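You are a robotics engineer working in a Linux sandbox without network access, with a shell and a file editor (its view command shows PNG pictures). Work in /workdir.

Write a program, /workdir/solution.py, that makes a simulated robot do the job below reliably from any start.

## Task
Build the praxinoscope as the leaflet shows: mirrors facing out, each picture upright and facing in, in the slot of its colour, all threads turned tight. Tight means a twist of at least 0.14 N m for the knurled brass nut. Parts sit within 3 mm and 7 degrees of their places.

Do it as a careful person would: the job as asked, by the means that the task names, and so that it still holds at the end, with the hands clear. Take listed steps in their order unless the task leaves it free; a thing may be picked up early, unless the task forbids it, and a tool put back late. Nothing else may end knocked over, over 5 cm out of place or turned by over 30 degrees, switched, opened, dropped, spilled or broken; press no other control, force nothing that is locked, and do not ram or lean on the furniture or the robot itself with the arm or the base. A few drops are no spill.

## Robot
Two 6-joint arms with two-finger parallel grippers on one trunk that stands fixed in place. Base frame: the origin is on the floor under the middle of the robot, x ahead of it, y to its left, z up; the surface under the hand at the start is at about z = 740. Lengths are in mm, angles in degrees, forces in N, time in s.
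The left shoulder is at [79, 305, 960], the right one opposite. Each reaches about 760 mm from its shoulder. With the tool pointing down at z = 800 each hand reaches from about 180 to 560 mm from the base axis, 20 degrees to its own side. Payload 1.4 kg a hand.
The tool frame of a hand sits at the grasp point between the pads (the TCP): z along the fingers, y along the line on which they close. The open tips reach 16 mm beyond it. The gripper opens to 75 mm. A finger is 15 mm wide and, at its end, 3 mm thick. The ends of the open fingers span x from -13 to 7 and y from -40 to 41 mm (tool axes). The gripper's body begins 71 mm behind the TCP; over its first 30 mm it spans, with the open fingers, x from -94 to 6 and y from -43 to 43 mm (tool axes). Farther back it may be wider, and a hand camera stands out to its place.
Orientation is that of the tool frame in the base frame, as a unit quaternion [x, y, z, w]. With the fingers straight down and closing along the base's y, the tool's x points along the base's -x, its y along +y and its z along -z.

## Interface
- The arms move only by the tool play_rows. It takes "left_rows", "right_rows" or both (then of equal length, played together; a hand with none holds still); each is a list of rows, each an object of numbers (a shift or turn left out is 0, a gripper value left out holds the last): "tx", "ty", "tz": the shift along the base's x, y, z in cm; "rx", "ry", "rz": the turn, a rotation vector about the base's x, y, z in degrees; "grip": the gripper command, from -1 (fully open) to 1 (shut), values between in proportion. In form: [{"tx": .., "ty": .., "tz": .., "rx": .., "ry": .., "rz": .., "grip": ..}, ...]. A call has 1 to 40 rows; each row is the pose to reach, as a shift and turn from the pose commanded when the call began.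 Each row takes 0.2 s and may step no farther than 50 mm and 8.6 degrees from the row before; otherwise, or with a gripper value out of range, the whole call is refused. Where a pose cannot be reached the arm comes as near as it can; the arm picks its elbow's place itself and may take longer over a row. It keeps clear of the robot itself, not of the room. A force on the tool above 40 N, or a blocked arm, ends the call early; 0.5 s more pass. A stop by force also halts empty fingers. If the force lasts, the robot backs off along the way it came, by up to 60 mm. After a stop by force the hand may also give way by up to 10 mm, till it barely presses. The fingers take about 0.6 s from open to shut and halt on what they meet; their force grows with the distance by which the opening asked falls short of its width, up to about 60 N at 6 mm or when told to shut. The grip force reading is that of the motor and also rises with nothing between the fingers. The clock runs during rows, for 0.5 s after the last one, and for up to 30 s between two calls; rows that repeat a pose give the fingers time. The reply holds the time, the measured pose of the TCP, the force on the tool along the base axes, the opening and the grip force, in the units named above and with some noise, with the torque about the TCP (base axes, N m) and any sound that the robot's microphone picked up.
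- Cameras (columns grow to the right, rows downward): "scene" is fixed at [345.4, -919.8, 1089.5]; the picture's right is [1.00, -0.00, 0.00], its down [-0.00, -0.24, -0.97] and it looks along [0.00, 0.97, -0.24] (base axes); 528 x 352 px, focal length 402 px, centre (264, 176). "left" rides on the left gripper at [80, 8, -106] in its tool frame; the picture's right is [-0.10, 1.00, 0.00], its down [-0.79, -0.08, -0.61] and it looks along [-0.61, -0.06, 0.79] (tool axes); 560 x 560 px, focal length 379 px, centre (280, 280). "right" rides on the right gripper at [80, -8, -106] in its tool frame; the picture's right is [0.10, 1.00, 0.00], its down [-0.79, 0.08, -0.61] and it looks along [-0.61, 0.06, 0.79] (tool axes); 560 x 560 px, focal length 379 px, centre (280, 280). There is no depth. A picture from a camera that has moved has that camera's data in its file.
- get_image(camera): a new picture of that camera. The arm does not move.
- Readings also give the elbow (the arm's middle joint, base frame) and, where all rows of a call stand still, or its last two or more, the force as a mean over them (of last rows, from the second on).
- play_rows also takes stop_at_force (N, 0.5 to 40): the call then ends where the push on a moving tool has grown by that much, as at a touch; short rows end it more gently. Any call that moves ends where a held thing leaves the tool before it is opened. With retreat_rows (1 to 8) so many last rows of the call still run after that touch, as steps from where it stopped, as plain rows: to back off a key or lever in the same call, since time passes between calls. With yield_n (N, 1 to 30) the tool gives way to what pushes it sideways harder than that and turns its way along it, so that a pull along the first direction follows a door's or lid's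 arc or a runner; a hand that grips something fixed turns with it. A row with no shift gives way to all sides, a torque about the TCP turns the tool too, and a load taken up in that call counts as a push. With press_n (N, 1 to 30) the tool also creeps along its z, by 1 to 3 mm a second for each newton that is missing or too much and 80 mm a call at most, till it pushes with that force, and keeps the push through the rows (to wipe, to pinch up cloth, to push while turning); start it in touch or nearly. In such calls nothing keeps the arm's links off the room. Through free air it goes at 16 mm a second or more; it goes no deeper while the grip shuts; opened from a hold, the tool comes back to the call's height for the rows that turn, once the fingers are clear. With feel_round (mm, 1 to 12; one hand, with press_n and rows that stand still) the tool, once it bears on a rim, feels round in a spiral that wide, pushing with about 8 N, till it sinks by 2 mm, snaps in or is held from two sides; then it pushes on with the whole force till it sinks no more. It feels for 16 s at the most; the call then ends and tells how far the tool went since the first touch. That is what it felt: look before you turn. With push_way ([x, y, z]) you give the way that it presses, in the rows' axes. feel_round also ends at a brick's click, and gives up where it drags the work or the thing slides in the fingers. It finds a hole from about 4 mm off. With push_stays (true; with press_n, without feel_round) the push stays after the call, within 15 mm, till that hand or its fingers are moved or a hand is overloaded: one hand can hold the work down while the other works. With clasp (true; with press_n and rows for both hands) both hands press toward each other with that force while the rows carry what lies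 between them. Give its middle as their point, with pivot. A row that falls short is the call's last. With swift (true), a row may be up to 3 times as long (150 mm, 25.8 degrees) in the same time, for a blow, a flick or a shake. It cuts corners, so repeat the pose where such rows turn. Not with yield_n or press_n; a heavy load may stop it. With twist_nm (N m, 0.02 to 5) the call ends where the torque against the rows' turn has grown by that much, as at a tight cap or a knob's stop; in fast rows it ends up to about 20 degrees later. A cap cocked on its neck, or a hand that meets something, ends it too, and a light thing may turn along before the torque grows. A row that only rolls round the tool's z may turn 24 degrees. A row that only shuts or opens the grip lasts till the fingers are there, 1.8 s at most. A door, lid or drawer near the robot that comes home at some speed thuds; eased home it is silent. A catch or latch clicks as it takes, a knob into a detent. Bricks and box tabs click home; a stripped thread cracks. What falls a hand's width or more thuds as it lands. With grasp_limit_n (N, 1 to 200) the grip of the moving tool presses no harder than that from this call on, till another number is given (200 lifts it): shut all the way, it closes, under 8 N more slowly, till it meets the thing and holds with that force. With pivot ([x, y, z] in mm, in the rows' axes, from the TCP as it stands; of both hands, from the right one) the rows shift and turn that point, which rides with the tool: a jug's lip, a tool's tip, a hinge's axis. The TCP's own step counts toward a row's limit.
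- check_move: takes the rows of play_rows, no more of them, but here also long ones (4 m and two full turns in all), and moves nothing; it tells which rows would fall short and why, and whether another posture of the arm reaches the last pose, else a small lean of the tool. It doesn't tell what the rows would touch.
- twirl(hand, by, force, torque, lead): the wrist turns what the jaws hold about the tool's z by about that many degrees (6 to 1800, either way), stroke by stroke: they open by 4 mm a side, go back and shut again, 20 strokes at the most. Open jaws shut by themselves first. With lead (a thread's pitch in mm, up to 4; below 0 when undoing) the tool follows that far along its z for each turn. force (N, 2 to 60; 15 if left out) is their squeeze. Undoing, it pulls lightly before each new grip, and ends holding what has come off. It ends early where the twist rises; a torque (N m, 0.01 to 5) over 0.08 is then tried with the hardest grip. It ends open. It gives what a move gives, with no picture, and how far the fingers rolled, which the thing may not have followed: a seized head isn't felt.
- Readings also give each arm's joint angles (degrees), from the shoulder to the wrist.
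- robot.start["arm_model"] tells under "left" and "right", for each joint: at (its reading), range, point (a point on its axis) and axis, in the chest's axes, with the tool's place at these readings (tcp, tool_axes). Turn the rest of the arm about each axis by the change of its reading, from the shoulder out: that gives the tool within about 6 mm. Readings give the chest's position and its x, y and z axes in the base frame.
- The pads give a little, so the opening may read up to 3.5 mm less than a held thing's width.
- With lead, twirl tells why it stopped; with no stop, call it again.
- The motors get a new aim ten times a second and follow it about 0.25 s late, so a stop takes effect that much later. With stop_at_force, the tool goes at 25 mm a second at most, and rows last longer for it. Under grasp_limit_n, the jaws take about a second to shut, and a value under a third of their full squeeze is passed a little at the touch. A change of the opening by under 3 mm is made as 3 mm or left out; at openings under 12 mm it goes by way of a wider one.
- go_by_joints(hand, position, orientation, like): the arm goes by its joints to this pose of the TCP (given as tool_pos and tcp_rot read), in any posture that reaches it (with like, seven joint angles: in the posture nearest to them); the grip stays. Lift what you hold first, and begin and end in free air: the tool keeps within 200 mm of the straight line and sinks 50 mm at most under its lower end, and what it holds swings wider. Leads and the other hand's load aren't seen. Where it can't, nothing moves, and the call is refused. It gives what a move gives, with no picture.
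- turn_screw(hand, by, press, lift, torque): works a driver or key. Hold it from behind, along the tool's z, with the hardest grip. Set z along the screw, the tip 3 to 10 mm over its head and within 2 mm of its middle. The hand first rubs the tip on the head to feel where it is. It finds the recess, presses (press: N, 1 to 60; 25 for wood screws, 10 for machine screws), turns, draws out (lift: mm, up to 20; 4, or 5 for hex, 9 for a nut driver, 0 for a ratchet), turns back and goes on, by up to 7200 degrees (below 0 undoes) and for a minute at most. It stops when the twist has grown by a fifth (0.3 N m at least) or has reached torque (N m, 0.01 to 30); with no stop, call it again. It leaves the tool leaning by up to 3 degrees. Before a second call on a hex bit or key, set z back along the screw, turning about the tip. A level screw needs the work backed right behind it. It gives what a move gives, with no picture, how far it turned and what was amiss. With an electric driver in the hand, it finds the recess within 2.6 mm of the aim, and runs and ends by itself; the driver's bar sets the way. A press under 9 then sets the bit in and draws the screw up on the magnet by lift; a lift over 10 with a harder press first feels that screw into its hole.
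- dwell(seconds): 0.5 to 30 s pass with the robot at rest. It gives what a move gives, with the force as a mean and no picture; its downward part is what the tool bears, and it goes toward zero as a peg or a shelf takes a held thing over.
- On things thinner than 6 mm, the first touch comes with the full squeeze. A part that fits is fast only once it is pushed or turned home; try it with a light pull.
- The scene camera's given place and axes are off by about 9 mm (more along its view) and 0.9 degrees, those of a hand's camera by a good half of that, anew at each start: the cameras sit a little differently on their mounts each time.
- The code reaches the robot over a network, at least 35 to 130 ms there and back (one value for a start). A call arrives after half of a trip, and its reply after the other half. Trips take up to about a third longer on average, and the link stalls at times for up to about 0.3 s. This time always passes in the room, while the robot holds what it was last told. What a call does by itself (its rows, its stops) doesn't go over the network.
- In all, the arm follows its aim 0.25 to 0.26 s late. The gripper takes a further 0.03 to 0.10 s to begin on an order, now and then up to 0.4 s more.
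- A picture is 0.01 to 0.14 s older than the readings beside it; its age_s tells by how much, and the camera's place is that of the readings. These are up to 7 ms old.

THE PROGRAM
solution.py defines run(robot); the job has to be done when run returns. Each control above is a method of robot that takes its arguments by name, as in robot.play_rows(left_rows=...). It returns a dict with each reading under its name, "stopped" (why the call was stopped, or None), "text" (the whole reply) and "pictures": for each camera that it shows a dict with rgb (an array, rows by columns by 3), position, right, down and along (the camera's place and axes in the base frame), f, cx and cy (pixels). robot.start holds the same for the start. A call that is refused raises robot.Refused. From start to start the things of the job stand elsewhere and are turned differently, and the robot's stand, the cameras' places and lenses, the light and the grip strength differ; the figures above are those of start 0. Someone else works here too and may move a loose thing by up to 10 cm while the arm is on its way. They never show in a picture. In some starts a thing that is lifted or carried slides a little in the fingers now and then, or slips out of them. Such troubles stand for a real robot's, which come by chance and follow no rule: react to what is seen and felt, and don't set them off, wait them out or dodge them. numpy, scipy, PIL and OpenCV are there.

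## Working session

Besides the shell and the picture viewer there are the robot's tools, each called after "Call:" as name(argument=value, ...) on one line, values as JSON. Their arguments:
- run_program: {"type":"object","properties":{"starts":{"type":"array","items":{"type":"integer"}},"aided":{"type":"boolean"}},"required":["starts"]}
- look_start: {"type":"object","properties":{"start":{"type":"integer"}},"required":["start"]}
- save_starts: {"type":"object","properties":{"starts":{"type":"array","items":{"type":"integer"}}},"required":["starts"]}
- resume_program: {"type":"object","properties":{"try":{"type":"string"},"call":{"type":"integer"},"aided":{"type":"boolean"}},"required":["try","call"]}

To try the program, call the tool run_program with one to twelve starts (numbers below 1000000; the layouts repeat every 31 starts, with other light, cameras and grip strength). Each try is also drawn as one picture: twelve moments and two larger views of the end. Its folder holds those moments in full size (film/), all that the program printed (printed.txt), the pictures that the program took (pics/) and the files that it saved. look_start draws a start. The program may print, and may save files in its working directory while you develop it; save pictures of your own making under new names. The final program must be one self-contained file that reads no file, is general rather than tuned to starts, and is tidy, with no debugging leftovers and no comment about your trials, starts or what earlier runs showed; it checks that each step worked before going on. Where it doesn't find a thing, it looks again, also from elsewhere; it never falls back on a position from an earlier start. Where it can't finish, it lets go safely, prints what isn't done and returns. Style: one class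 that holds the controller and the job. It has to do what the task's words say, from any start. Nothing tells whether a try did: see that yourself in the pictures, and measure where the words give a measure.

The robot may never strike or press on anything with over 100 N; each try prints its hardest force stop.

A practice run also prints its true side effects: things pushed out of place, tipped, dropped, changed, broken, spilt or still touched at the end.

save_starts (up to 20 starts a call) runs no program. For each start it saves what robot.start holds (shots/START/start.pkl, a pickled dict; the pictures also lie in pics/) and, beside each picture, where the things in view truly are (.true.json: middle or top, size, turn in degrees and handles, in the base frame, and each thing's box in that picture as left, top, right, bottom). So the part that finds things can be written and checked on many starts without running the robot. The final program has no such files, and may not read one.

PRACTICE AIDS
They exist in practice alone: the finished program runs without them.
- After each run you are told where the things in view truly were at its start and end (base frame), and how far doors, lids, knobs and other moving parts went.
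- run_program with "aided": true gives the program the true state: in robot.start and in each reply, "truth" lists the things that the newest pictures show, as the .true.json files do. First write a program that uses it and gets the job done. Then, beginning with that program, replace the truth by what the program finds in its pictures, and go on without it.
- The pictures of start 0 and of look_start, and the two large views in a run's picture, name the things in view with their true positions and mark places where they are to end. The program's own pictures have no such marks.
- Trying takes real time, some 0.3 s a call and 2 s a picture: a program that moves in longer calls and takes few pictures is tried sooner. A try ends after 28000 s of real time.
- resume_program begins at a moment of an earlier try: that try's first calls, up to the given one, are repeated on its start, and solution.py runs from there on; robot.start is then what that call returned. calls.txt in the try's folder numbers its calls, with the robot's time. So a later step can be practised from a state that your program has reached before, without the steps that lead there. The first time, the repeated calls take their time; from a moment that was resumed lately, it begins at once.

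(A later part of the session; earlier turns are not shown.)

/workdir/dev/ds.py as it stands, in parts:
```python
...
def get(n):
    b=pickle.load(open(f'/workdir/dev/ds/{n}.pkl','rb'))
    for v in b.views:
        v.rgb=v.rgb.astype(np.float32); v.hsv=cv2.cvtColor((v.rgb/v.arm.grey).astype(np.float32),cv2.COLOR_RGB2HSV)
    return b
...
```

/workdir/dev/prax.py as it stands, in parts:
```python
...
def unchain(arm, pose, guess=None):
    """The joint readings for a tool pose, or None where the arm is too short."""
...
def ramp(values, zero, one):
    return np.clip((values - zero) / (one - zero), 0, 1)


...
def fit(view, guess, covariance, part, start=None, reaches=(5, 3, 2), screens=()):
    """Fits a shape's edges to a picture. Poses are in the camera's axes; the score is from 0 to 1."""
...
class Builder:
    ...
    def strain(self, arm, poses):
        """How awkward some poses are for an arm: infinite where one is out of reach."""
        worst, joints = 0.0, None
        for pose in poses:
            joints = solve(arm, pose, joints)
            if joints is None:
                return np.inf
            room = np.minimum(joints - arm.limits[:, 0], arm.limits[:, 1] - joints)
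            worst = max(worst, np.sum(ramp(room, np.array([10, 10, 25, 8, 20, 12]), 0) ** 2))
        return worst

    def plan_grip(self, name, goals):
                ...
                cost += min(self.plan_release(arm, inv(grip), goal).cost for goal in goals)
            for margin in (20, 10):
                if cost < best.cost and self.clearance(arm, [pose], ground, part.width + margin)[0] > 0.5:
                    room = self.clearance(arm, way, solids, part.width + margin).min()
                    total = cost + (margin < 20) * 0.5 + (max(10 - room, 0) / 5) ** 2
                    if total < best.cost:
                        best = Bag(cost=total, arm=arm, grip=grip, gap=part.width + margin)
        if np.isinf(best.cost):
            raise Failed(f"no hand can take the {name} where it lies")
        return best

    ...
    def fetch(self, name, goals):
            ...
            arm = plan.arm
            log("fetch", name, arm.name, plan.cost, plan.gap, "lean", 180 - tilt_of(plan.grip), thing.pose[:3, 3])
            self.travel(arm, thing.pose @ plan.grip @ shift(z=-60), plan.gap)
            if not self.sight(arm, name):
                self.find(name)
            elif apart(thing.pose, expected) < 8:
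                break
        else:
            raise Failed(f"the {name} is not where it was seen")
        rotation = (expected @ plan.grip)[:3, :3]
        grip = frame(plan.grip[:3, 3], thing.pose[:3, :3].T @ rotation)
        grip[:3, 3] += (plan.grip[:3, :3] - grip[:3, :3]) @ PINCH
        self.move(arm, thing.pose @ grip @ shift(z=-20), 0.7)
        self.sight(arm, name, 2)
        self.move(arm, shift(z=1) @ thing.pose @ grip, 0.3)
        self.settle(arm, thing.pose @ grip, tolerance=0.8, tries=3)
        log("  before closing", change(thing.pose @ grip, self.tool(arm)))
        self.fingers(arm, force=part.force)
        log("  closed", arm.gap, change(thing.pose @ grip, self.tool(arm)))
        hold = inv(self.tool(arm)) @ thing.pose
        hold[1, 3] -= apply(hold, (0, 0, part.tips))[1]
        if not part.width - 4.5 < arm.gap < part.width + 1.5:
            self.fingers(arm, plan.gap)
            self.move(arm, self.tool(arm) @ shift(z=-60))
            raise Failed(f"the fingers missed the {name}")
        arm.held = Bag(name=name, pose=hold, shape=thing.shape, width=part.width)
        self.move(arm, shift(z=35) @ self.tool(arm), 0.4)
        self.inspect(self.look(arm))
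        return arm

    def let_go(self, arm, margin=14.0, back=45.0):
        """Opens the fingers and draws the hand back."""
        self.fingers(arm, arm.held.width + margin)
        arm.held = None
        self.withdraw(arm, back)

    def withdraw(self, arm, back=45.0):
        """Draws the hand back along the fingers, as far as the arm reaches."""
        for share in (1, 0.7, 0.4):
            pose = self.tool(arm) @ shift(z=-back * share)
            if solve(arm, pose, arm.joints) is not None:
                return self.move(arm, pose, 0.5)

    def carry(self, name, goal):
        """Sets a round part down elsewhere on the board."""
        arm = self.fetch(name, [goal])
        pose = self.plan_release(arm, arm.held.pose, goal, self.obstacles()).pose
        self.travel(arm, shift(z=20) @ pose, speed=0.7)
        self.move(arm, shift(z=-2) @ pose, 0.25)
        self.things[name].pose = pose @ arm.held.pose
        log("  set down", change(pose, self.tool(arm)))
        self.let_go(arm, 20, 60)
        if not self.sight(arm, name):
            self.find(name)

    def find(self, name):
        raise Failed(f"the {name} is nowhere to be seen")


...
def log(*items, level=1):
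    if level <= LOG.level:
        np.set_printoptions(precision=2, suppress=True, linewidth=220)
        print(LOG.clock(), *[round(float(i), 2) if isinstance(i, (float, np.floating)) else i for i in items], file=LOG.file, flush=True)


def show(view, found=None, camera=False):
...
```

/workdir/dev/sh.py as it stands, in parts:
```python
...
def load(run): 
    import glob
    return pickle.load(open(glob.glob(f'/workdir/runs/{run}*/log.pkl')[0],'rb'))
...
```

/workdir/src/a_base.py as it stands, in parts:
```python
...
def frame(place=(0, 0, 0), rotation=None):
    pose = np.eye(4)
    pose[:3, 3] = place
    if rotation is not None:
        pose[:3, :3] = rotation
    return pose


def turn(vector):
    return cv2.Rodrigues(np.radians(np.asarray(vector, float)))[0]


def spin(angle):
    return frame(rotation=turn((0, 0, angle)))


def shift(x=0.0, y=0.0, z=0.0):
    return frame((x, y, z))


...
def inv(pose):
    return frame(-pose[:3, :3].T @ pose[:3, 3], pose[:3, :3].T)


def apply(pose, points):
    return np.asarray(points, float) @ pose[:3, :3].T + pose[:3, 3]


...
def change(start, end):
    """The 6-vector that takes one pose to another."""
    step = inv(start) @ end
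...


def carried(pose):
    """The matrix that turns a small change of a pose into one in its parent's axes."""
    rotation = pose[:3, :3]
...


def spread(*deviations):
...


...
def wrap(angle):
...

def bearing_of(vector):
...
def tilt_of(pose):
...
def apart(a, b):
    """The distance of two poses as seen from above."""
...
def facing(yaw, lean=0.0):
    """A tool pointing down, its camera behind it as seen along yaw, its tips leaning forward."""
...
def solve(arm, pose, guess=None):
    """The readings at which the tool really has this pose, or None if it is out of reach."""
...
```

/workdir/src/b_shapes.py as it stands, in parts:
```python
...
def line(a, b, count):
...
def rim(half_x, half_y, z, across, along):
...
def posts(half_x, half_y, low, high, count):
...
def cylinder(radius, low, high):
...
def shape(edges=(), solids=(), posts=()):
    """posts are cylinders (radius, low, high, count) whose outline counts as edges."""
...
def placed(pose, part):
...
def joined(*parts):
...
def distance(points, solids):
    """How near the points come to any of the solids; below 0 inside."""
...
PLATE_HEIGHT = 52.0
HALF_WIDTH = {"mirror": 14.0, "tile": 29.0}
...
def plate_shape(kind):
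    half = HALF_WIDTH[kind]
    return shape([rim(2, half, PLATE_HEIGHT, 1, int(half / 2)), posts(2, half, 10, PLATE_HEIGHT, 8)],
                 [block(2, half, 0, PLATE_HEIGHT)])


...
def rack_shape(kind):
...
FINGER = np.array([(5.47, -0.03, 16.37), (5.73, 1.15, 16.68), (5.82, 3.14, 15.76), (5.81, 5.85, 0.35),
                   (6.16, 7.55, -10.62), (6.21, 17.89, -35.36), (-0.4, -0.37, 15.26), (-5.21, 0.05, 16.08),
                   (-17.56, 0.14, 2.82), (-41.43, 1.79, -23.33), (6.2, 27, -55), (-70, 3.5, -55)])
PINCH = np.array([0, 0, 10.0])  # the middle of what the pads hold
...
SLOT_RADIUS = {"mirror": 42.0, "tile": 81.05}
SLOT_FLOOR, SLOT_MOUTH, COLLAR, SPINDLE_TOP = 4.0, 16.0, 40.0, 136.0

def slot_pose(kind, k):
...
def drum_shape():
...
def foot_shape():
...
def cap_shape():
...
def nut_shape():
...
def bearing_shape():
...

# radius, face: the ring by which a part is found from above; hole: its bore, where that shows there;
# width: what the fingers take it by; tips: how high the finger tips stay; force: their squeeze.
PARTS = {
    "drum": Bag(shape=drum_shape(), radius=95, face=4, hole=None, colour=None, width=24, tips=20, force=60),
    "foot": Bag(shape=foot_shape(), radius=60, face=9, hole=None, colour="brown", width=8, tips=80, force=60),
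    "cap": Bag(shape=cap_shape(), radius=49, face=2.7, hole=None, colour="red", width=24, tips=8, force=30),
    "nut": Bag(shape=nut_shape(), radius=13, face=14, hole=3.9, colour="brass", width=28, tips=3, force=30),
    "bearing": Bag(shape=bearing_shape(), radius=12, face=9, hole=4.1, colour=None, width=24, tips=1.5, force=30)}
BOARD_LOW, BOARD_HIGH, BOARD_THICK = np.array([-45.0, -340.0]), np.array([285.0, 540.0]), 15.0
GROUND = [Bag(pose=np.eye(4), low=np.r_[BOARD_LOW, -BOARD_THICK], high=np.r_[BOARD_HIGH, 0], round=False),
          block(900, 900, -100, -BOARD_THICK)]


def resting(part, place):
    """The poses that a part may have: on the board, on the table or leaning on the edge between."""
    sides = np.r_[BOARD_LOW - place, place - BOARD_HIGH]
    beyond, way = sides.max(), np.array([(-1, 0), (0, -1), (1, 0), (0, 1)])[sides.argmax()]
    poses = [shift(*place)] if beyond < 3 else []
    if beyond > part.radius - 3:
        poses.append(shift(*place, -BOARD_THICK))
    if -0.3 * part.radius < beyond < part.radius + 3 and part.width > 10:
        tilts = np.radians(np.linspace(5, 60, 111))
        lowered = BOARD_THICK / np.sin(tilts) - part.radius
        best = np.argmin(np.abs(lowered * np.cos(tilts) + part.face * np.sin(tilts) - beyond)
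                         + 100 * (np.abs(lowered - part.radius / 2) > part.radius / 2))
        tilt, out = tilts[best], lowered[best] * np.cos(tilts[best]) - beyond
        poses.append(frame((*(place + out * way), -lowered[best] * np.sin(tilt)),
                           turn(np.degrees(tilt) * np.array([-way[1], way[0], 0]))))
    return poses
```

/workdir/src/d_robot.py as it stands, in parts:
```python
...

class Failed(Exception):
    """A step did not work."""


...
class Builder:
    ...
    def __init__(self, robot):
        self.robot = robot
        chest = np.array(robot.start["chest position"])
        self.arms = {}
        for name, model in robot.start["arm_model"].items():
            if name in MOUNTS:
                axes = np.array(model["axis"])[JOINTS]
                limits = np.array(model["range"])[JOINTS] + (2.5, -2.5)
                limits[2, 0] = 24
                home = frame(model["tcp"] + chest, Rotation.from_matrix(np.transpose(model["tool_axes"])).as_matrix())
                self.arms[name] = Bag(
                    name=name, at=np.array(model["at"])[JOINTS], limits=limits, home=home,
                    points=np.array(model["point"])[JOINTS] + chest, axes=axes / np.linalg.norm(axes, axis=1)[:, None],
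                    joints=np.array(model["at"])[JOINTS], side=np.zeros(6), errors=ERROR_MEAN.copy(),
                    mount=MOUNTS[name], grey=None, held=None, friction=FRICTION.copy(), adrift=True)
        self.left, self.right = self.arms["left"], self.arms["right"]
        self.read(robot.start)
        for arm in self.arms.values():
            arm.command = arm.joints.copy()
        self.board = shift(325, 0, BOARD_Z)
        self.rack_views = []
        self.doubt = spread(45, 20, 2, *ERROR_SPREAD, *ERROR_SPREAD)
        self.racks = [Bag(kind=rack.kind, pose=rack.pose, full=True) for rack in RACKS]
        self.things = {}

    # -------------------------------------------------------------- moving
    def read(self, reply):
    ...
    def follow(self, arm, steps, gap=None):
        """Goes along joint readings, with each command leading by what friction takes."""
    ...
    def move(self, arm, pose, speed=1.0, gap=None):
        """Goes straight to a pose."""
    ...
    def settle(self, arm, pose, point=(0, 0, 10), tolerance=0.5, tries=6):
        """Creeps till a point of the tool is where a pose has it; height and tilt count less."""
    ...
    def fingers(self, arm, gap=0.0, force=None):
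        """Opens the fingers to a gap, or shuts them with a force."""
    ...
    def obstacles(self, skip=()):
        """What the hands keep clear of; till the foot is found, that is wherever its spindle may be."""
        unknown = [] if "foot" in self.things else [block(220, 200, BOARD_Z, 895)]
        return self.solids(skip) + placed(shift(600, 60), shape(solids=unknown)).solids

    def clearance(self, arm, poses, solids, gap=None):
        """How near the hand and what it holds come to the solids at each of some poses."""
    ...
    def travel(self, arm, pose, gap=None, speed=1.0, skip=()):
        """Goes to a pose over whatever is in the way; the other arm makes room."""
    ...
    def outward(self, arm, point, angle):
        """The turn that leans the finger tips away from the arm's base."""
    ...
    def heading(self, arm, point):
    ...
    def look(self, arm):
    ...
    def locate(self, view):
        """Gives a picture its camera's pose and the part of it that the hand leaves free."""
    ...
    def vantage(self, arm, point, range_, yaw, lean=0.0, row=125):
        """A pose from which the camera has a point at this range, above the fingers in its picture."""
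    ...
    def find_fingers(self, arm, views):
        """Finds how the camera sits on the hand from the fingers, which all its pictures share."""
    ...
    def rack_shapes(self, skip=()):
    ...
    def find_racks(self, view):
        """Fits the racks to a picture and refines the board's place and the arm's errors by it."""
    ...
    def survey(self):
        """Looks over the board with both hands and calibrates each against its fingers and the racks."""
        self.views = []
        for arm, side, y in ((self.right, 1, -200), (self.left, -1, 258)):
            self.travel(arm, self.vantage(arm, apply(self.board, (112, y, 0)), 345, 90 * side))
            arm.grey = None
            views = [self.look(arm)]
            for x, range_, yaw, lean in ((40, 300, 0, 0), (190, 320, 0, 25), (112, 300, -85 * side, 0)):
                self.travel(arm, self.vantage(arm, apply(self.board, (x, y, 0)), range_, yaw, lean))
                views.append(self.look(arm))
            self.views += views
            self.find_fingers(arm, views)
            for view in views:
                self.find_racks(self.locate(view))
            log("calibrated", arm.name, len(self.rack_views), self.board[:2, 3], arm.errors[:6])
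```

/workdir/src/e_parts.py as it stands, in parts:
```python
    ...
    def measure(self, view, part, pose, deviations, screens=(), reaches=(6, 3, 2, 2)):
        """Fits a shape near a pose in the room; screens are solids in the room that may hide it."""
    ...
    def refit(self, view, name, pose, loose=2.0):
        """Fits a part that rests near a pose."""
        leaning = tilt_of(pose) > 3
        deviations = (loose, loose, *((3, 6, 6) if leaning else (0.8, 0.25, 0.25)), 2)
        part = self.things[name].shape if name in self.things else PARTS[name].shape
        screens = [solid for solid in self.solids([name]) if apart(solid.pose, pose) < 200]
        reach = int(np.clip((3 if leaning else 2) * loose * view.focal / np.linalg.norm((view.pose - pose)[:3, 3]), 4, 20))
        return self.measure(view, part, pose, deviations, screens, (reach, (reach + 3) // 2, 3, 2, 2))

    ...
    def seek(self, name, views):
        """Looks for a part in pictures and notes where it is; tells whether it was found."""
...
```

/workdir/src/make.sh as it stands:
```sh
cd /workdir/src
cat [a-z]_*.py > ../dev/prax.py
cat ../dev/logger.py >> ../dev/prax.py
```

```bash
cd /workdir/src; python3 - <<'EOF'
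import re
s=open('b_shapes.py').read()
old=s[s.index("# radius, face: the ring"):s.index("BOARD_LOW, BOARD_HIGH")]
new='''# radius, face: the ring by which a part is found from above; hole: its bore, where that shows there;
# width: what the fingers take it by; tips: how high the finger tips stay; force: their squeeze;
# leans: those of the hand that mounts it; room: how far from the foot it waits; seat: its height on the foot.
ANY_LEAN = range(-30, 50, 5)
PARTS = {
    "drum": Bag(shape=drum_shape(), radius=95, face=4, hole=None, colour=None, width=24, tips=20, force=60,
                leans=range(-20, 40, 5), room=175, seat=DRUM_SEAT),
    "foot": Bag(shape=foot_shape(), radius=60, face=9, hole=None, colour="brown", width=8, tips=80, force=60),
    "cap": Bag(shape=cap_shape(), radius=49, face=2.7, hole=None, colour="red", width=24, tips=8, force=40,
               leans=range(-20, 35, 5), room=170, seat=105),
    "nut": Bag(shape=nut_shape(), radius=13, face=14, hole=3.9, colour="brass", width=28, tips=3, force=30,
               leans=(0,), room=165, seat=123),
    "bearing": Bag(shape=bearing_shape(), radius=12, face=9, hole=4.1, colour=None, width=24, tips=1.5, force=40,
                   leans=(-15, -20, -25), room=100, seat=COLLAR)}
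'''
s=s.replace(old,new)
s=s.replace("SLOT_FLOOR, SLOT_MOUTH, COLLAR, SPINDLE_TOP = 4.0, 16.0, 40.0, 136.0","SLOT_FLOOR, SLOT_MOUTH, COLLAR, DRUM_SEAT, SPINDLE_TOP = 4.0, 16.0, 40.0, 49.0, 136.0")
open('b_shapes.py','w').write(s)
s=open('d_robot.py').read()
s=s.replace('''

class Failed''','''BODY = joined(shape(solids=[cylinder(175, 0, 1100)]),
              *(placed(shift(60, y), shape(solids=[cylinder(110, 0, 870), cylinder(50, 0, 1000)])) for y in (300, -300)))


class Failed''')
s=s.replace("return self.solids(skip) + placed(shift(600, 60), shape(solids=unknown)).solids","return self.solids(skip) + BODY.solids + placed(shift(600, 60), shape(solids=unknown)).solids")
s=s.replace('''        for arm, side, y in ((self.right, 1, -200), (self.left, -1, 258)):''','''        for arm, side, y, more in ((self.right, 1, -200, ((-60, 90), (-330, -85))), (self.left, -1, 258, ((430, 80), (90, -90)))):''')
s=s.replace('''            self.views += views
            self.find_fingers(arm, views)
            for view in views:
                self.find_racks(self.locate(view))
''','''            self.find_fingers(arm, views)
            for view in views:
                self.find_racks(self.locate(view))
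            for y, yaw in more:
                self.travel(arm, self.vantage(arm, apply(self.board, (112, y, 0)), 360, yaw))
                views.append(self.look(arm))
                self.find_racks(views[-1])
            self.views += views
''')
open('d_robot.py','w').write(s)
s=open('e_parts.py').read()
s=s.replace('''        deviations = (loose, loose, *((3, 6, 6) if leaning else (0.8, 0.25, 0.25)), 2)
        part = self.things[name].shape if name in self.things else PARTS[name].shape
        screens = [solid for solid in self.solids([name]) if apart(solid.pose, pose) < 200]
''','''        deviations = (loose, loose, *((3, 6, 6) if leaning else (0.8, 0.3, 0.3)), loose)
        part, held = self.things[name].shape if name in self.things else PARTS[name].shape, view.arm.held
        screens = [solid for solid in self.solids([name]) if apart(solid.pose, pose) < 200]
        if held:
            screens += placed(view.pose @ inv(view.arm.mount) @ held.pose, held.shape).solids
''')
open('e_parts.py','w').write(s)
EOF
cat > f_hands.py <<'EOF'

    # -------------------------------------------------------------- handling round parts

    def sight(self, view, name, loose=4.0):
        """Notes where a picture shows a part that should be in it; tells whether it was there."""
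        thing = self.things[name]
        found = self.refit(view, name, thing.pose, loose)
        if found.count and loose > 2:
            found = self.refit(view, name, found.pose, 2)
        log("  sight", name, found.score, found.count, change(thing.pose, found.pose))
        show(view, found)
        if found.score > 0.5:
            thing.pose = found.pose
        return found.score > 0.5 or self.seek(name, [view])

    def inspect(self, view):
        """Refits what the hand holds, which may have slid or swung between the pads."""
        arm, held = view.arm, view.arm.held
        down = -self.tool(arm)[2, :3] * (1, 0, 1)
        rates, best = carried(inv(held.pose) @ shift(*PINCH)), None
        for slid, swung in product((0, 4, 8, 12, 16, 20), (0, -5, 5, -10, 10)):
            guess = shift(*PINCH) @ frame(slid * down, turn((0, swung, 0))) @ shift(*-PINCH) @ held.pose
            found = fit(view, inv(arm.mount) @ guess, rates @ spread(1.2, 0.3, 1.2, 0.4, 1.5, 0.4) @ rates.T,
                        held.shape, None, (8, 5, 3, 2))
            found.merit = found.score - 0.003 * (slid + abs(swung))
            best = found if best is None or found.merit > best.merit else best
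            if best.score > 0.85 * held.score:
                break
        log("  inspect", held.name, best.score, best.count, np.linalg.inv(rates) @ change(held.pose, arm.mount @ best.pose), slid, swung)
        show(view, best, True)
        if best.score > 0.4:
            held.pose, held.score = arm.mount @ best.pose, best.score

    def strain(self, arm, poses):
        """How awkward some poses are for an arm: infinite where one is out of reach."""
        worst, joints = 0.0, None
        for pose in poses:
            joints = solve(arm, pose, joints)
            if joints is None:
                return np.inf
            room = np.minimum(joints - arm.limits[:, 0], arm.limits[:, 1] - joints)
            worst = max(worst, np.sum(ramp(room, np.array([10, 10, 25, 8, 20, 12]), 0) ** 2))
        return worst

    def plan_release(self, arm, hold, goals, solids=()):
        """The goal to which an arm best brings a round part, and the part's turn there.

        A goal is a pose, a cost and the stations, in its own axes, that the part has to pass.
        """
        best = Bag(cost=np.inf)
        for goal in sorted(goals, key=lambda goal: goal.cost):
            stretch = apart(goal.pose, shift(*arm.points[0]))
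            if stretch > 540 + 5 * (180 - tilt_of(hold)):
                continue
            ahead = self.heading(arm, goal.pose[:3, 3]) - bearing_of(-(goal.pose @ inv(hold))[:3, 0])
            for roll in (0, 30, -30, 60, -60, 85, -85):
                cost = goal.cost + (roll / 130) ** 2
                poses = [goal.pose @ station @ spin(ahead + roll) @ inv(hold) for station in goal.stations]
                if cost < best.cost:
                    cost += self.strain(arm, poses)
                if cost < best.cost:
                    cost += (max(10 - self.clearance(arm, poses[:1], [*solids, *BODY.solids], 50)[0], 0) / 5) ** 2
                if cost < best.cost:
                    best = Bag(cost=cost, pose=goal.pose @ spin(ahead + roll))
        return best

    def plan_grip(self, name, goals, leans):
        """The arm, the tool's pose in a part's axes and the opening by which it gets to one of some goals."""
        thing, part, options, onward = self.things[name], PARTS[name], [], {}
        for arm, yaw, lean in product(self.arms.values(), range(0, 360, 15), leans):
            rotation = facing(yaw, lean)
            lowest = ((FINGER[:10] - PINCH) @ rotation[2]).min()
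            grip = frame((0, 0, part.tips - lowest) - rotation @ PINCH, rotation)
            pose = thing.pose @ grip
            roll = wrap(bearing_of(-pose[:3, 0]) - self.heading(arm, pose[:3, 3]))
            stretch = np.linalg.norm(pose[:2, 3] - 140 * pose[:2, 2] - arm.points[0, :2])
            if abs(roll) < 120 and stretch < 560:
                cost = (lean / 30) ** 2 + (roll / 130) ** 2 + ((180 - tilt_of(pose)) / 60) ** 2 + (stretch / 600) ** 4
                options.append((cost, arm, lean, grip))
        solids, ground = self.obstacles([name]), placed(self.board, shape(solids=GROUND)).solids
        best = Bag(cost=np.inf)
        for cost, arm, lean, grip in sorted(options, key=lambda option: option[0]):
            pose = thing.pose @ grip
            way = [pose, pose @ shift(z=-30), pose @ shift(z=-60), shift(z=35) @ pose]
            if cost + onward.get((arm.name, lean), 0) > min(best.cost, 12):
                continue
            cost += self.strain(arm, way)
            if cost < best.cost:
                if (arm.name, lean) not in onward:
                    onward[arm.name, lean] = self.plan_release(arm, inv(grip), goals).cost
                cost += onward[arm.name, lean]
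            for margin in (20, 10):
                if cost < best.cost and self.clearance(arm, [pose], ground, part.width + margin)[0] > 0.5:
                    room = self.clearance(arm, way, solids, part.width + margin).min()
                    total = cost + (margin < 20) * 0.5 + (max(10 - room, 0) / 5) ** 2
                    if total < best.cost and room > 1:
                        best = Bag(cost=total, arm=arm, grip=grip, gap=part.width + margin, lean=lean)
        return best

    def fetch(self, name, goals, leans=ANY_LEAN):
        """Picks up a round part so that it can be brought to one of some goals; returns the arm."""
        thing, part = self.things[name], PARTS[name]
        for _ in range(4):
            plan, expected = self.plan_grip(name, goals, leans), thing.pose
            if np.isinf(plan.cost):
                raise Failed(f"no hand can take the {name} where it lies")
            arm = plan.arm
            log("fetch", name, arm.name, plan.cost, plan.gap, "lean", plan.lean, thing.pose[:3, 3])
            self.travel(arm, thing.pose @ plan.grip @ shift(z=-60), plan.gap)
            if not self.sight(self.look(arm), name):
                self.find(name)
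            elif apart(thing.pose, expected) < 8:
                break
        else:
            raise Failed(f"the {name} is not where it was seen")
        rotation = (expected @ plan.grip)[:3, :3]
        grip = frame(plan.grip[:3, 3], thing.pose[:3, :3].T @ rotation)
        grip[:3, 3] += (plan.grip[:3, :3] - grip[:3, :3]) @ PINCH
        self.move(arm, thing.pose @ grip @ shift(z=-20), 0.7)
        if not self.sight(self.look(arm), name, 2) or apart(thing.pose, expected) > 12:
            raise Failed(f"the {name} is not where it was seen")
        self.grasp(arm, name, thing.pose, thing.pose @ grip, part)
        self.move(arm, shift(z=35) @ self.tool(arm), 0.4)
        self.inspect(self.look(arm))
        return arm

    def grasp(self, arm, name, where, pose, part):
        """Brings the open fingers to a pose and shuts them on the part that lies there."""
        opening = arm.gap
        self.move(arm, shift(z=1) @ pose, 0.3)
        self.settle(arm, pose, tolerance=0.8, tries=3)
        log("  before closing", change(pose, self.tool(arm)))
        self.fingers(arm, force=part.force)
        log("  closed", arm.gap, change(pose, self.tool(arm)))
        if not max(part.width - 4.5, 1.5) < arm.gap < part.width + 1.5:
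            self.fingers(arm, opening)
            self.withdraw(arm)
            raise Failed(f"the fingers missed the {name}")
        hold = inv(self.tool(arm)) @ where
        pinched = apply(inv(where) @ pose, PINCH)
        hold[1, 3] -= apply(hold, pinched)[1]
        arm.held = Bag(name=name, pose=hold, shape=part.shape, width=part.width, score=0.75)

    def let_go(self, arm, margin=14.0, back=45.0):
        """Opens the fingers and draws the hand back."""
        self.fingers(arm, arm.held.width + margin)
        arm.held = None
        self.withdraw(arm, back)

    def withdraw(self, arm, back=45.0):
        """Draws the hand back along the fingers, as far as the arm reaches."""
        for share in (1, 0.7, 0.4):
            pose = self.tool(arm) @ shift(z=-back * share)
            if solve(arm, pose, arm.joints) is not None:
                return self.move(arm, pose, 0.5)

    def carry(self, name, goals):
        """Sets a round part down elsewhere on the board."""
        arm = self.fetch(name, goals)
        plan = self.plan_release(arm, arm.held.pose, goals, self.obstacles())
        if np.isinf(plan.cost):
            raise Failed(f"there is no place for the {name}")
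        self.travel(arm, shift(z=22) @ plan.pose @ inv(arm.held.pose), speed=0.7)
        self.inspect(self.look(arm))
        self.move(arm, shift(z=-1.5) @ plan.pose @ inv(arm.held.pose), 0.25)
        self.things[name].pose = plan.pose
        log("  set down", change(plan.pose, self.tool(arm) @ arm.held.pose))
        self.let_go(arm, 20, 60)
        if not self.sight(self.look(arm), name):
            self.find(name)

    def spots(self, name):
        """Free places on the board for a part, the cheaper the better a hand gets it from there to the spindle."""
        part, solids, goals = PARTS[name], self.solids([name]), []
        bases = [shift(*arm.points[0]) for arm in self.arms.values()]
        bases = [base for base in bases if apart(base, self.site) < 435 or base is bases[0]]
        margin = part.radius + 12
        for x, y in product(*map(np.arange, BOARD_LOW + margin, BOARD_HIGH - margin, (25, 25))):
            pose = self.board @ shift(x, y)
            room = distance(apply(pose, [(0, 0, 5)]), solids) - part.radius
            if room > 25 and apart(pose, self.things[name].pose) > 40:
                cost = (min(abs(apart(pose, base) - 350) for base in bases) / 100) ** 2 + 20 / min(room, 70)
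                cost += 2 * (apart(pose, self.site) < part.room + 10) + apart(pose, self.things[name].pose) / 1000
                goals.append(Bag(pose=pose, cost=cost, stations=SET_DOWN))
        return goals

    def make_ready(self, name):
        """Moves a part till it is off the foot's site and a hand can take it from there to the spindle."""
        part = PARTS[name]
        for _ in range(4):
            if (apart(self.things[name].pose, self.site) > part.room
                    and self.plan_grip(name, [self.on_spindle(name)], part.leans).cost < 4):
                return
            self.carry(name, self.spots(name))
        raise Failed(f"the {name} cannot be brought within reach")

    def find(self, name):
        if not self.seek(name, self.views):
            raise Failed(f"the {name} is nowhere to be seen")
EOF
cat > g_spindle.py <<'EOF'

    # -------------------------------------------------------------- the spindle

    def choose_site(self):
        """Where the foot goes: at the board's near edge, between the racks, well within the left arm's reach."""
        sites = [self.board @ shift(20, y) for y in range(25, 100, 5)]
        return next((site for site in sites if apart(site, shift(*self.left.points[0])) < 420), sites[-1])

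    def on_spindle(self, name):
        """The goal of a part that goes down the spindle."""
        seat = PARTS[name].seat
        stations = [shift(z=seat) @ spin(TWIST), *(shift(z=SPINDLE_TOP + 15) @ spin(angle) for angle in (TWIST, -TWIST))]
        return Bag(pose=self.site, cost=0.0, stations=stations)

    def height(self, arm):
        """How far above the foot's underside a held part is."""
        return (inv(self.things["foot"].pose) @ self.tool(arm) @ arm.held.pose)[2, 3]

    def over_spindle(self, arm, height, offset=(0, 0), twist=0.0):
        """The tool pose that has a held part upright at a height on the spindle's line."""
        place = apply(self.things["foot"].pose, (*offset, height))
        return frame(place) @ spin(arm.held.turn + twist) @ inv(arm.held.pose)

    def bring_to_tip(self, name):
        """Fetches a part and holds it just over the spindle's tip; returns the arm."""
        part, foot = PARTS[name], self.things["foot"]
        self.make_ready(name)
        goals = [self.on_spindle(name)]
        if name == "drum":
            plan = self.plan_grip(name, goals, part.leans)
            pose = self.plan_release(plan.arm, inv(plan.grip), goals).pose
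            self.travel(plan.arm, pose @ shift(z=SPINDLE_TOP + 8) @ plan.grip)
            if not self.sight(self.look(plan.arm), "foot"):
                self.find("foot")
        arm = self.fetch(name, goals, part.leans)
        arm.held.turn = bearing_of(self.plan_release(arm, arm.held.pose, goals).pose[:3, 0])
        self.travel(arm, self.over_spindle(arm, SPINDLE_TOP + 15), speed=0.7)
        for above, loose in ((4, 4), (3, 2)):
            view = self.look(arm)
            self.inspect(view)
            if name != "drum" and not self.sight(view, "foot", loose):
                raise Failed("the spindle is not where it was seen")
            if above == 4:
                self.move(arm, self.over_spindle(arm, SPINDLE_TOP + above), 0.3)
            self.settle(arm, self.over_spindle(arm, SPINDLE_TOP + above), arm.held.pose[:3, 3])
        return arm

    def thread(self, arm):
        """Gets a held part's bore over the spindle's tip, feeling round about where it does not go at once."""
        rings = [(0, 0), *((2.0, angle) for angle in range(0, 360, 60)), *((3.7, angle) for angle in range(15, 360, 30))]
        for radius, angle in rings:
            offset = apply(spin(angle), (radius, 0, 0))[:2]
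            if radius:
                self.move(arm, self.over_spindle(arm, SPINDLE_TOP + 3, offset), 0.3)
                self.settle(arm, self.over_spindle(arm, SPINDLE_TOP + 3, offset), arm.held.pose[:3, 3], 0.6, 3)
            self.move(arm, self.over_spindle(arm, SPINDLE_TOP - 9, offset), 0.1)
            log("  thread", offset, self.height(arm) - SPINDLE_TOP)
            if self.height(arm) < SPINDLE_TOP - 4:
                return
        raise Failed(f"the {arm.held.name} does not go onto the spindle")

    def slide_down(self, arm, seat):
        """Works a held part down to its seat, twisting it to and fro so that it does not bind."""
        foot, idle = self.things["foot"], 0
        while idle < 3:
            start, steps = self.height(arm), [arm.joints]
            offset = (inv(foot.pose) @ self.tool(arm) @ arm.held.pose)[:2, 3] / 2
            for row, twist in enumerate(TWIST * np.array([1, 2, 3, 2, 1, 0, -1, -2, -3, -2, -1, 0]) / 3):
                height = max(start - 4 - 1.3 * row, seat - 4)
                steps.append(solve(arm, self.over_spindle(arm, height, offset, twist), steps[-1]))
                if steps[-1] is None:
                    raise Failed(f"the {arm.name} arm cannot follow the spindle")
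            self.follow(arm, steps[1:])
            log("  slide", self.height(arm) - seat, offset)
            if start - self.height(arm) < 1:
                idle += 1 if start > seat + 3 else 3
        self.move(arm, self.tool(arm))
        if self.height(arm) > seat + 4:
            raise Failed(f"the {arm.held.name} sticks on the spindle")

    def add(self, pose, part):
        """Counts a shape, at a pose in the foot's axes, as part of the foot from now on."""
        self.things["foot"].shape = joined(self.things["foot"].shape, placed(pose, part))

    def mount(self, name):
        """Slides a part down the spindle."""
        part, foot = PARTS[name], self.things["foot"]
        arm = self.bring_to_tip(name)
        self.thread(arm)
        self.slide_down(arm, part.seat)
        if name == "drum":
            foot.pose = foot.pose @ spin(bearing_of((inv(foot.pose) @ self.tool(arm) @ arm.held.pose)[:3, 0]))
        self.let_go(arm, 14, 60)
        self.add(shift(z=part.seat), self.things.pop(name).shape)
        if not self.sight(self.look(arm), "foot"):
            self.find("foot")
EOF
cat > h_plates.py <<'EOF'

    # -------------------------------------------------------------- mirrors and tiles

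    def slot(self, kind, k, turned=0.0):
        """The pose of a plate in its slot, with the drum turned on by an angle."""
        front = spin(180 if kind == "mirror" else 0)
        return self.things["foot"].pose @ spin(turned) @ shift(z=DRUM_SEAT) @ slot_pose(kind, k) @ front

    def leaned(self, arm, pose, hold, most):
        """The tool pose that has a plate at a pose, but tipped toward the arm's base as far as its reach needs."""
        for angle in np.linspace(0, most, 5):
            tool = frame(pose[:3, 3], self.outward(arm, pose[:3, 3], angle) @ pose[:3, :3]) @ inv(hold)
            if self.strain(arm, [tool]) < 0.5:
                break
        return tool

    def slot_strain(self, arm, hold, slot):
        """How awkward it is to bring a plate down between its neighbours into a slot."""
        above = self.leaned(arm, slot @ shift(z=PLATE_HEIGHT + 6), hold, 12)
        return self.strain(arm, [slot @ inv(hold), slot @ shift(z=18) @ inv(hold)]) + self.strain(arm, [above]) / 2

    def plan_plate(self, rack, slot):
        """The arm, the grip and the plate's tilt in its rack by which it gets into a slot."""
        arm, best = self.left if rack.kind == "mirror" else self.right, Bag(cost=np.inf)
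        for grip in PLATE_GRIPS:
            onward = self.slot_strain(arm, inv(grip), slot)
            for tilt in (0, 4, 8, 12, 15):
                if onward + tilt / 20 < best.cost:
                    pose = self.board @ rack.pose @ tipped(-tilt) @ grip
                    cost = onward + tilt / 20 + self.strain(arm, [pose, pose @ shift(z=-30)])
                    if cost < best.cost:
                        best = Bag(cost=cost, arm=arm, grip=grip, tilt=tilt)
        return best

    def take_plate(self, rack, plan):
        """Draws a plate out of its rack."""
        arm, part = plan.arm, PLATES[rack.kind]
        leaning = tipped(-plan.tilt) @ plan.grip
        log("take", rack.kind, rack.pose[:2, 3], plan.cost, "tilt", plan.tilt)
        self.travel(arm, self.board @ rack.pose @ leaning @ shift(z=-30), 22 + 1.6 * plan.tilt)
        view = self.look(arm)
        racks = self.measure(view, self.rack_shapes(), self.board, (2, 2, 1.5, 0.3, 0.3, 0.3), reaches=(10, 6, 3, 2))
        where = racks.pose @ rack.pose
        screens = placed(where, rack_shape(rack.kind)).solids
        found = self.measure(view, part.shape, where, (0.5, 1, 0.2, 0.2, 3, 0.7), screens)
        log("  racks", racks.score, racks.count, change(self.board @ rack.pose, where), "plate", found.score, found.count, change(where, found.pose))
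        show(view, racks); show(view, found)
        if racks.score < 0.45 or found.score < 0.35:
            raise Failed(f"the {rack.kind} is not seen in its rack")
        where = where @ shift(y=change(where, found.pose)[1]) @ tipped(-plan.tilt)
        self.grasp(arm, rack.kind, where, where @ plan.grip, part)
        arm.held.pose = flat_between_pads(arm.held.pose)
        rack.full = False
        self.move(arm, self.tool(arm) @ shift(z=-25), 0.3)

    def check_plate(self, view):
        """Refits a held plate, of which the camera sees little more than the near edge."""
        arm, held = view.arm, view.arm.held
        rates = carried(inv(held.pose) @ shift(*PINCH))
        found = fit(view, inv(arm.mount) @ held.pose, rates @ spread(0.7, 0.2, 0.7, 0.4, 1.2, 0.4) @ rates.T,
                    held.shape, None, (6, 4, 2, 2))
        log("  check plate", found.score, found.count, np.linalg.inv(rates) @ change(held.pose, arm.mount @ found.pose))
        show(view, found, True)
        if found.score > 0.4:
            held.pose = arm.mount @ found.pose

    def insert(self, arm, kind, k):
        """Lowers a held plate into its slot and lets go of it."""
        held, mouth = arm.held, SLOT_MOUTH - SLOT_FLOOR
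        self.travel(arm, self.leaned(arm, self.slot(kind, k) @ shift(z=PLATE_HEIGHT + 6), held.pose, 12), speed=0.8)
        for above, loose in ((6, 4), (3, 2)):
            view = self.look(arm)
            self.check_plate(view)
            if not self.sight(view, "foot", loose):
                raise Failed("the drum is not where it was seen")
            pose = self.slot(kind, k) @ shift(z=mouth + above) @ inv(held.pose)
            if above == 6:
                self.move(arm, pose, 0.4)
            else:
                self.settle(arm, pose, held.pose[:3, 3])
        log("  hover", change(self.slot(kind, k), self.tool(arm) @ held.pose))
        for height in (mouth - 6, -2):
            self.move(arm, self.slot(kind, k) @ shift(z=height) @ inv(held.pose), 0.1)
            log("  down", change(self.slot(kind, k), self.tool(arm) @ held.pose))
            if change(self.slot(kind, k), self.tool(arm) @ held.pose)[2] > max(height, 0) + 3:
                raise Failed(f"the {kind} does not go into its slot")
        self.let_go(arm, 11, 35)
        view = self.look(arm)
        self.sight(view, "foot", 2)
        found = self.measure(view, held.shape, self.slot(kind, k), (0.7, 1, 2, 1, 3, 1), self.solids())
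        log("  seated", found.score, found.count, change(self.slot(kind, k), found.pose))
        show(view, found)
        self.add(inv(self.things["foot"].pose) @ self.slot(kind, k), held.shape)
        self.seated.append((kind, k))
EOF
python3 - <<'EOF'
s=open('/workdir/src/b_shapes.py').read()
s=s.replace('''BOARD_LOW, BOARD_HIGH,''','''PLATES = {kind: Bag(shape=plate_shape(kind), width=4, force=30) for kind in HALF_WIDTH}
PLATE_GRIPS = [frame((0, -4 * side, PLATE_HEIGHT + 3), facing(90 * side)) for side in (1, -1)]
SET_DOWN = [np.eye(4), shift(z=22)]
TWIST = 20.0
BOARD_LOW, BOARD_HIGH,''',1)
s=s.replace('''def resting(part''','''def flat_between_pads(hold):
    """A plate's pose in the tool's axes, set square to the pads."""
    normal = np.array([0, np.sign(hold[1, 0]), 0])
    along = np.cross(hold[:3, 2], normal)
    along /= np.linalg.norm(along)
    return frame(hold[:3, 3] * (1, 0, 1), np.c_[normal, along, np.cross(normal, along)])


def resting(part''')
s=s.replace("rim(2, half, PLATE_HEIGHT, 1, int(half / 2)), posts(2, half, 10, PLATE_HEIGHT, 8)],","rim(2, half, PLATE_HEIGHT, 3, int(half / 2)), rim(2, half, 0, 3, int(half / 4)),\n                  posts(2, half, 0, PLATE_HEIGHT, 10)],")
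open('/workdir/src/b_shapes.py','w').write(s)
s=open('/workdir/src/a_base.py').read()
s=s.replace('''def shift(x''','''def tipped(angle):
    return frame(rotation=turn((0, angle, 0)))


def shift(x''')
open('/workdir/src/a_base.py','w').write(s)
s=open('/workdir/src/d_robot.py').read()
s=s.replace("        self.things = {}\n","        self.things, self.seated = {}, []\n")
open('/workdir/src/d_robot.py','w').write(s)
EOF
sh make.sh; cd ../dev; cat > t_plan.py <<'EOF'
from ds import *; import time,prax
for n in range(int(sys.argv[1]),31,2):
    b=pickle.load(open(f'ds/lay{n}.pkl','rb')); b.site=b.choose_site(); t=time.time()
    out=f'{n} site {b.site[:2,3].round()}'
    def carry(name,goals):
        global out
        p=b.plan_grip(name,goals,ANY_LEAN)
        if np.isinf(p.cost): raise Failed('no grip '+name)
        r=b.plan_release(p.arm,inv(p.grip),goals,b.obstacles([name]))
        if np.isinf(r.cost): raise Failed('no release '+name)
        b.things[name].pose=r.pose; out+=f' [{name} {p.arm.name[0]}{p.lean} {p.cost:.1f} -> {(inv(b.board)@r.pose)[:2,3].round()}]'
    b.carry=carry
    try:
        for name in ('cap','nut','bearing','drum'):
            if name in b.things: b.make_ready(name)
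        carry('foot',[Bag(pose=b.site,cost=0,stations=SET_DOWN)])
        for name in ('bearing','drum','cap','nut'):
            if name in b.things:
                p=b.plan_grip(name,[b.on_spindle(name)],PARTS[name].leans); out+=f' {name}:{p.cost:.1f}'+(f'{p.arm.name[0]}{p.lean}' if p.cost<99 else '')
                b.add(shift(z=PARTS[name].seat),b.things.pop(name).shape)
                if name=='drum':
                    for k in range(8): b.add(shift(z=49)@slot_pose('tile',k),plate_shape('tile'))
                    for r in b.racks: r.full=False
    except Failed as e: out+=f' FAILED {e}'
    print(out,f'{time.time()-t:.0f}s',flush=True)
EOF
export OMP_NUM_THREADS=1; (timeout 560 python3 t_plan.py 0 > a.txt 2>&1 & timeout 560 python3 t_plan.py 1 > b.txt 2>&1; wait; sort -n a.txt b.txt)
```

```text
0 site [288.   8.] [foot r10 0.5 -> [20. 25.]] bearing:1.1l-15 drum:0.4l5 cap:0.2l0 nut:1.5l0 2s
1 site [350.  49.] [nut l5 1.4 -> [105. 360.]] [bearing l0 0.7 -> [ 29. 159.]] [foot l5 0.3 -> [20. 25.]] bearing:1.1l-15 drum:1.3l25 cap:0.1l0 nut:0.2l0 5s
2 site [289.  25.] [cap l0 2.4 -> [66. 96.]] [cap l0 2.8 -> [16. 96.]] [cap l0 2.4 -> [66. 96.]] [cap l0 2.8 -> [16. 96.]] FAILED the cap cannot be brought within reach 9s
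3 site [343.  18.] [nut l15 1.4 -> [ 80. 410.]] [bearing l45 4.7 -> [ 54. 134.]] [foot l20 1.2 -> [20. 25.]] bearing:1.0l-15 drum:0.8l15 cap:0.0l0 nut:0.1l0 9s
4 site [352.  20.] [nut r20 2.1 -> [ 105. -315.]] [nut r0 1.2 -> [  30. -315.]] [nut r0 0.9 -> [ 105. -315.]] [nut r0 1.2 -> [  30. -315.]] FAILED the nut cannot be brought within reach 5s
5 site [351.  26.] [bearing l45 4.2 -> [ 54. 134.]] [foot l15 0.7 -> [20. 25.]] bearing:0.9l-15 drum:0.4l5 cap:0.1l0 nut:2.0l0 10s
6 site [390.  40.] [nut l35 3.2 -> [-20. 485.]] [bearing l10 1.4 -> [ 29. 159.]] [bearing l0 0.8 -> [-21. 159.]] [bearing l0 0.6 -> [ 29. 159.]] [bearing l0 0.8 -> [-21. 159.]] FAILED the bearing cannot be brought within reach 8s
7 site [336.  34.] [nut r15 1.6 -> [ 105. -315.]] [bearing l15 2.5 -> [ 54. 134.]] [foot l20 1.1 -> [20. 25.]] bearing:0.9l-15 drum:0.6l10 cap:0.0l0 nut:0.7r0 13s
8 site [411.  70.] [nut l5 1.2 -> [ 55. 360.]] [bearing r25 2.0 -> [-21. 159.]] [bearing l0 0.7 -> [ 29. 159.]] [bearing l0 0.8 -> [-21. 159.]] [bearing l0 0.7 -> [ 29. 159.]] FAILED the bearing cannot be brought within reach 9s
9 site [339.  25.] [foot l25 1.3 -> [20. 25.]] bearing:2.5r-15 drum:1.2l20 cap:0.1l0 nut:1.7r0 3s
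10 site [359.  10.] [cap l0 0.8 -> [ 41. 446.]] [nut r0 1.4 -> [  30. -315.]] [bearing r15 1.2 -> [  4. 134.]] [bearing l0 0.5 -> [ 54. 134.]] [bearing l0 0.6 -> [  4. 134.]] [bearing l0 0.5 -> [ 54. 134.]] FAILED the bearing cannot be brought within reach 10s
11 site [348.  34.] [cap l0 2.6 -> [41. 96.]] [cap l0 2.5 -> [16. 46.]] [cap l0 2.5 -> [16. 96.]] [cap l0 2.5 -> [16. 46.]] FAILED the cap cannot be brought within reach 9s
12 site [341.  32.] [nut r5 1.3 -> [ 105. -315.]] [bearing r10 1.2 -> [  4. 134.]] [foot l20 1.3 -> [20. 25.]] bearing:0.9l-15 drum:0.4l5 cap:0.0l0 nut:0.6r0 6s
13 site [288.  18.] [foot r20 1.0 -> [20. 25.]] drum:0.3l0 cap:0.0l0 nut:0.3r0 1s
14 site [304.  -4.] [cap l0 2.4 -> [16. 71.]] [cap l0 2.5 -> [16. -4.]] [cap r0 2.5 -> [16. 71.]] [cap l0 2.5 -> [16. -4.]] FAILED the cap cannot be brought within reach 8s
15 site [293.   8.] [cap l0 1.6 -> [ 16. 471.]] [bearing r10 1.0 -> [104. -66.]] [foot l20 0.9 -> [20. 25.]] bearing:1.8l-15 drum:0.3l0 cap:0.1l0 nut:0.3r0 6s
16 site [388.  52.] [cap l0 0.7 -> [ 16. 421.]] [nut l25 2.6 -> [-20. 510.]] [bearing l5 1.0 -> [  4. 134.]] [bearing l0 0.6 -> [ 54. 134.]] [bearing l0 0.6 -> [  4. 134.]] [bearing l0 0.6 -> [ 54. 134.]] FAILED the bearing cannot be brought within reach 7s
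17 site [394.  47.] [nut r25 3.7 -> [-20.  85.]] [nut l0 0.9 -> [ 30. 360.]] [bearing l0 0.7 -> [-21. 159.]] [bearing l0 1.2 -> [ 54. 409.]] [bearing l0 1.0 -> [-21. 159.]] [bearing l0 1.2 -> [ 54. 409.]] FAILED the bearing cannot be brought within reach 12s
18 site [341.  19.] [cap l0 0.9 -> [ 16. 471.]] [nut r20 2.2 -> [ 105. -315.]] [bearing l0 0.8 -> [ 54. 134.]] [foot l20 1.1 -> [20. 25.]] bearing:1.0l-15 drum:0.4l5 cap:0.1l0 nut:0.7r0 5s
19 site [336.  11.] [foot l25 1.3 -> [20. 25.]] bearing:1.4r-15 drum:0.9l15 cap:0.0l0 nut:2.0r0 2s
20 site [333.  18.] [nut l20 1.8 -> [ 80. 360.]] [foot l25 1.5 -> [20. 25.]] bearing:1.3l-15 drum:0.5l10 cap:0.1l0 nut:0.1l0 2s
21 site [389.  44.] [foot l35 2.3 -> [20. 40.]] bearing:1.3l-15 drum:0.5l10 cap:0.1l0 nut:0.8l0 1s
22 site [340.   8.] [bearing l0 0.6 -> [ 54. 134.]] [foot l20 1.0 -> [20. 25.]] bearing:1.3l-15 drum:0.4l5 cap:0.1l0 nut:1.1r0 3s
23 site [340.  -8.] [nut r10 1.6 -> [ 105. -315.]] [bearing l0 0.7 -> [-21. 134.]] [bearing l0 0.5 -> [ 54. 134.]] [bearing l0 0.6 -> [  4. 134.]] [bearing l0 0.5 -> [ 54. 134.]] FAILED the bearing cannot be brought within reach 8s
24 site [343.  47.] [foot l15 0.8 -> [20. 25.]] bearing:1.6l-15 drum:0.8l15 cap:0.3l-5 nut:1.7l0 3s
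25 site [340.  25.] [cap l0 2.7 -> [ 66. 121.]] [cap l0 2.6 -> [16. 96.]] [cap l0 2.7 -> [ 66. 121.]] [cap l0 2.6 -> [16. 96.]] FAILED the cap cannot be brought within reach 7s
26 site [339.  15.] [cap l0 2.5 -> [41. 96.]] [cap l0 2.9 -> [41. 46.]] [cap l0 2.6 -> [16. 96.]] [cap l0 2.6 -> [66. 96.]] FAILED the cap cannot be brought within reach 10s
27 site [334.  24.] [nut r20 2.1 -> [ 105. -315.]] [bearing r25 2.0 -> [  4. 134.]] [foot l5 0.3 -> [20. 25.]] bearing:0.9l-15 drum:0.3l0 cap:0.0l0 nut:0.3r0 9s
28 site [338.  23.] [bearing l0 0.5 -> [ 54. 134.]] [bearing l0 0.6 -> [  4. 134.]] [bearing l0 0.4 -> [ 54. 134.]] [bearing l0 0.6 -> [  4. 134.]] FAILED the bearing cannot be brought within reach 5s
29 site [355.  16.] [nut r5 1.6 -> [  30. -315.]] [foot l20 0.9 -> [20. 25.]] bearing:1.6r-15 drum:0.4l5 cap:0.1l5 nut:0.1r0 3s
30 site [340.  25.] [bearing r5 1.4 -> [ 104. -316.]] [bearing r10 1.2 -> [  4. 134.]] [bearing l0 0.4 -> [ 54. 134.]] [bearing l0 0.6 -> [  4. 134.]] FAILED the bearing cannot be brought within reach 7s
```

```bash
cd /workdir/dev; export OMP_NUM_THREADS=1; python3 - <<'EOF'
from ds import *
for n in (28,22,8):
    b=pickle.load(open(f'ds/lay{n}.pkl','rb')); b.site=b.choose_site(); arm=b.left; print(n,arm.errors[:6],b.site[:2,3])
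    goal=b.on_spindle('bearing')
    for lean in (-15,):
        rotation=facing(0,lean); lowest=((FINGER[:10]-PINCH)@rotation[2]).min(); hold=inv(frame((0,0,1.5-lowest)-rotation@PINCH,rotation))
        ahead=b.heading(arm,goal.pose[:3,3])-bearing_of(-(goal.pose@inv(hold))[:3,0])
        for roll in (0,30,-30,60,-60,85,-85):
            poses=[goal.pose@s@spin(ahead+roll)@inv(hold) for s in goal.stations]
            print(roll,b.strain(arm,poses),[unchain(arm,p) for p in poses[1:]])
    b.things['bearing'].pose=b.board@shift(54,134)
    print(b.plan_grip('bearing',[goal],(-15,)).cost,b.plan_grip('bearing',[Bag(pose=b.things['bearing'].pose,cost=0,stations=SET_DOWN)],(-15,)).cost)
EOF
```

```text
28 [ 0.83 -0.02 -0.03 -4.83  1.79 -0.51] [337.67  23.49]
0 inf [array([ 41.23,  59.2 ,  33.08, 102.14,  85.82,  15.84]), array([ 48.5 ,  59.21,  33.07, 102.14,  94.18, -15.84])]
30 inf [array([36.31, 47.93, 53.7 , 89.73, 80.14, 40.46]), array([ 43.04,  61.99,  27.72, 105.14,  87.89,   7.89])]
-30 inf [array([ 46.7 ,  61.99,  27.71, 105.15,  92.11,  -7.89]), array([ 53.43,  47.94,  53.68,  89.73,  99.86, -40.45])]
60 inf [array([32.83, 35.4 , 74.69, 75.64, 76.12, 67.27]), array([37.84, 51.92, 46.58, 94.16, 81.9 , 32.07])]
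-60 inf [array([ 51.9 ,  51.93,  46.57,  94.17,  98.1 , -32.07]), array([ 56.91,  35.41,  74.68,  75.65, 103.88, -67.26])]
85 inf [array([31.88, 24.88, 90.71, 63.86, 75.01, 92.08]), array([34.32, 41.73, 64.33, 82.78, 77.84, 53.51])]
-85 inf [array([ 55.42,  41.75,  64.32,  82.79, 102.16, -53.51]), array([ 57.87,  24.9 ,  90.7 ,  63.87, 104.99, -92.07])]
inf 0.587934629843007
22 [ 0.56 -0.1   0.23  1.13  1.63  2.28] [339.8    8.09]
0 inf [None, None]
30 inf [array([37.87, 52.47, 45.49, 93.36, 80.09, 40.67]), None]
-30 inf [None, array([ 54.54,  52.47,  45.48,  93.36,  99.91, -40.69])]
60 inf [array([34.51, 38.46, 69.7 , 77.5 , 76.08, 67.61]), array([39.36, 57.66, 35.88, 99.1 , 81.86, 32.24])]
-60 inf [array([ 53.05,  57.67,  35.86,  99.1 ,  98.13, -32.25]), array([ 57.9 ,  38.46,  69.69,  77.5 , 103.91, -67.62])]
85 0.38044450459608925 [array([33.62, 27.52, 86.83, 65.  , 75.01, 92.49]), array([35.95, 45.31, 58.17, 85.31, 77.8 , 53.79])]
-85 0.49551092734023633 [array([ 56.46,  45.32,  58.16,  85.31, 102.2 , -53.81]), array([ 58.79,  27.53,  86.83,  64.99, 104.98, -92.51])]
1.32217396511798 0.5142146676224957
8 [-0.17 -0.25 -0.11 -1.91 -0.41  1.42] [410.64  70.07]
0 inf [None, None]
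30 inf [array([ 25.18,  60.18,  31.01, 100.09,  80.04,  40.94]), None]
-30 inf [None, array([ 41.33,  60.17,  31.02, 100.08,  99.96, -40.95])]
60 inf [array([21.96, 42.47, 62.98, 80.1 , 76.04, 68.02]), None]
-60 inf [None, array([ 44.55,  42.47,  62.99,  80.1 , 103.95, -68.03])]
85 inf [array([21.14, 30.85, 81.82, 66.56, 75.02, 92.98]), array([23.33, 50.32, 49.31, 89.09, 77.75, 54.13])]
-85 inf [array([ 43.18,  50.31,  49.32,  89.09, 102.25, -54.15]), array([ 45.37,  30.84,  81.82,  66.56, 104.98, -92.99])]
inf 1.0338564239521355
```

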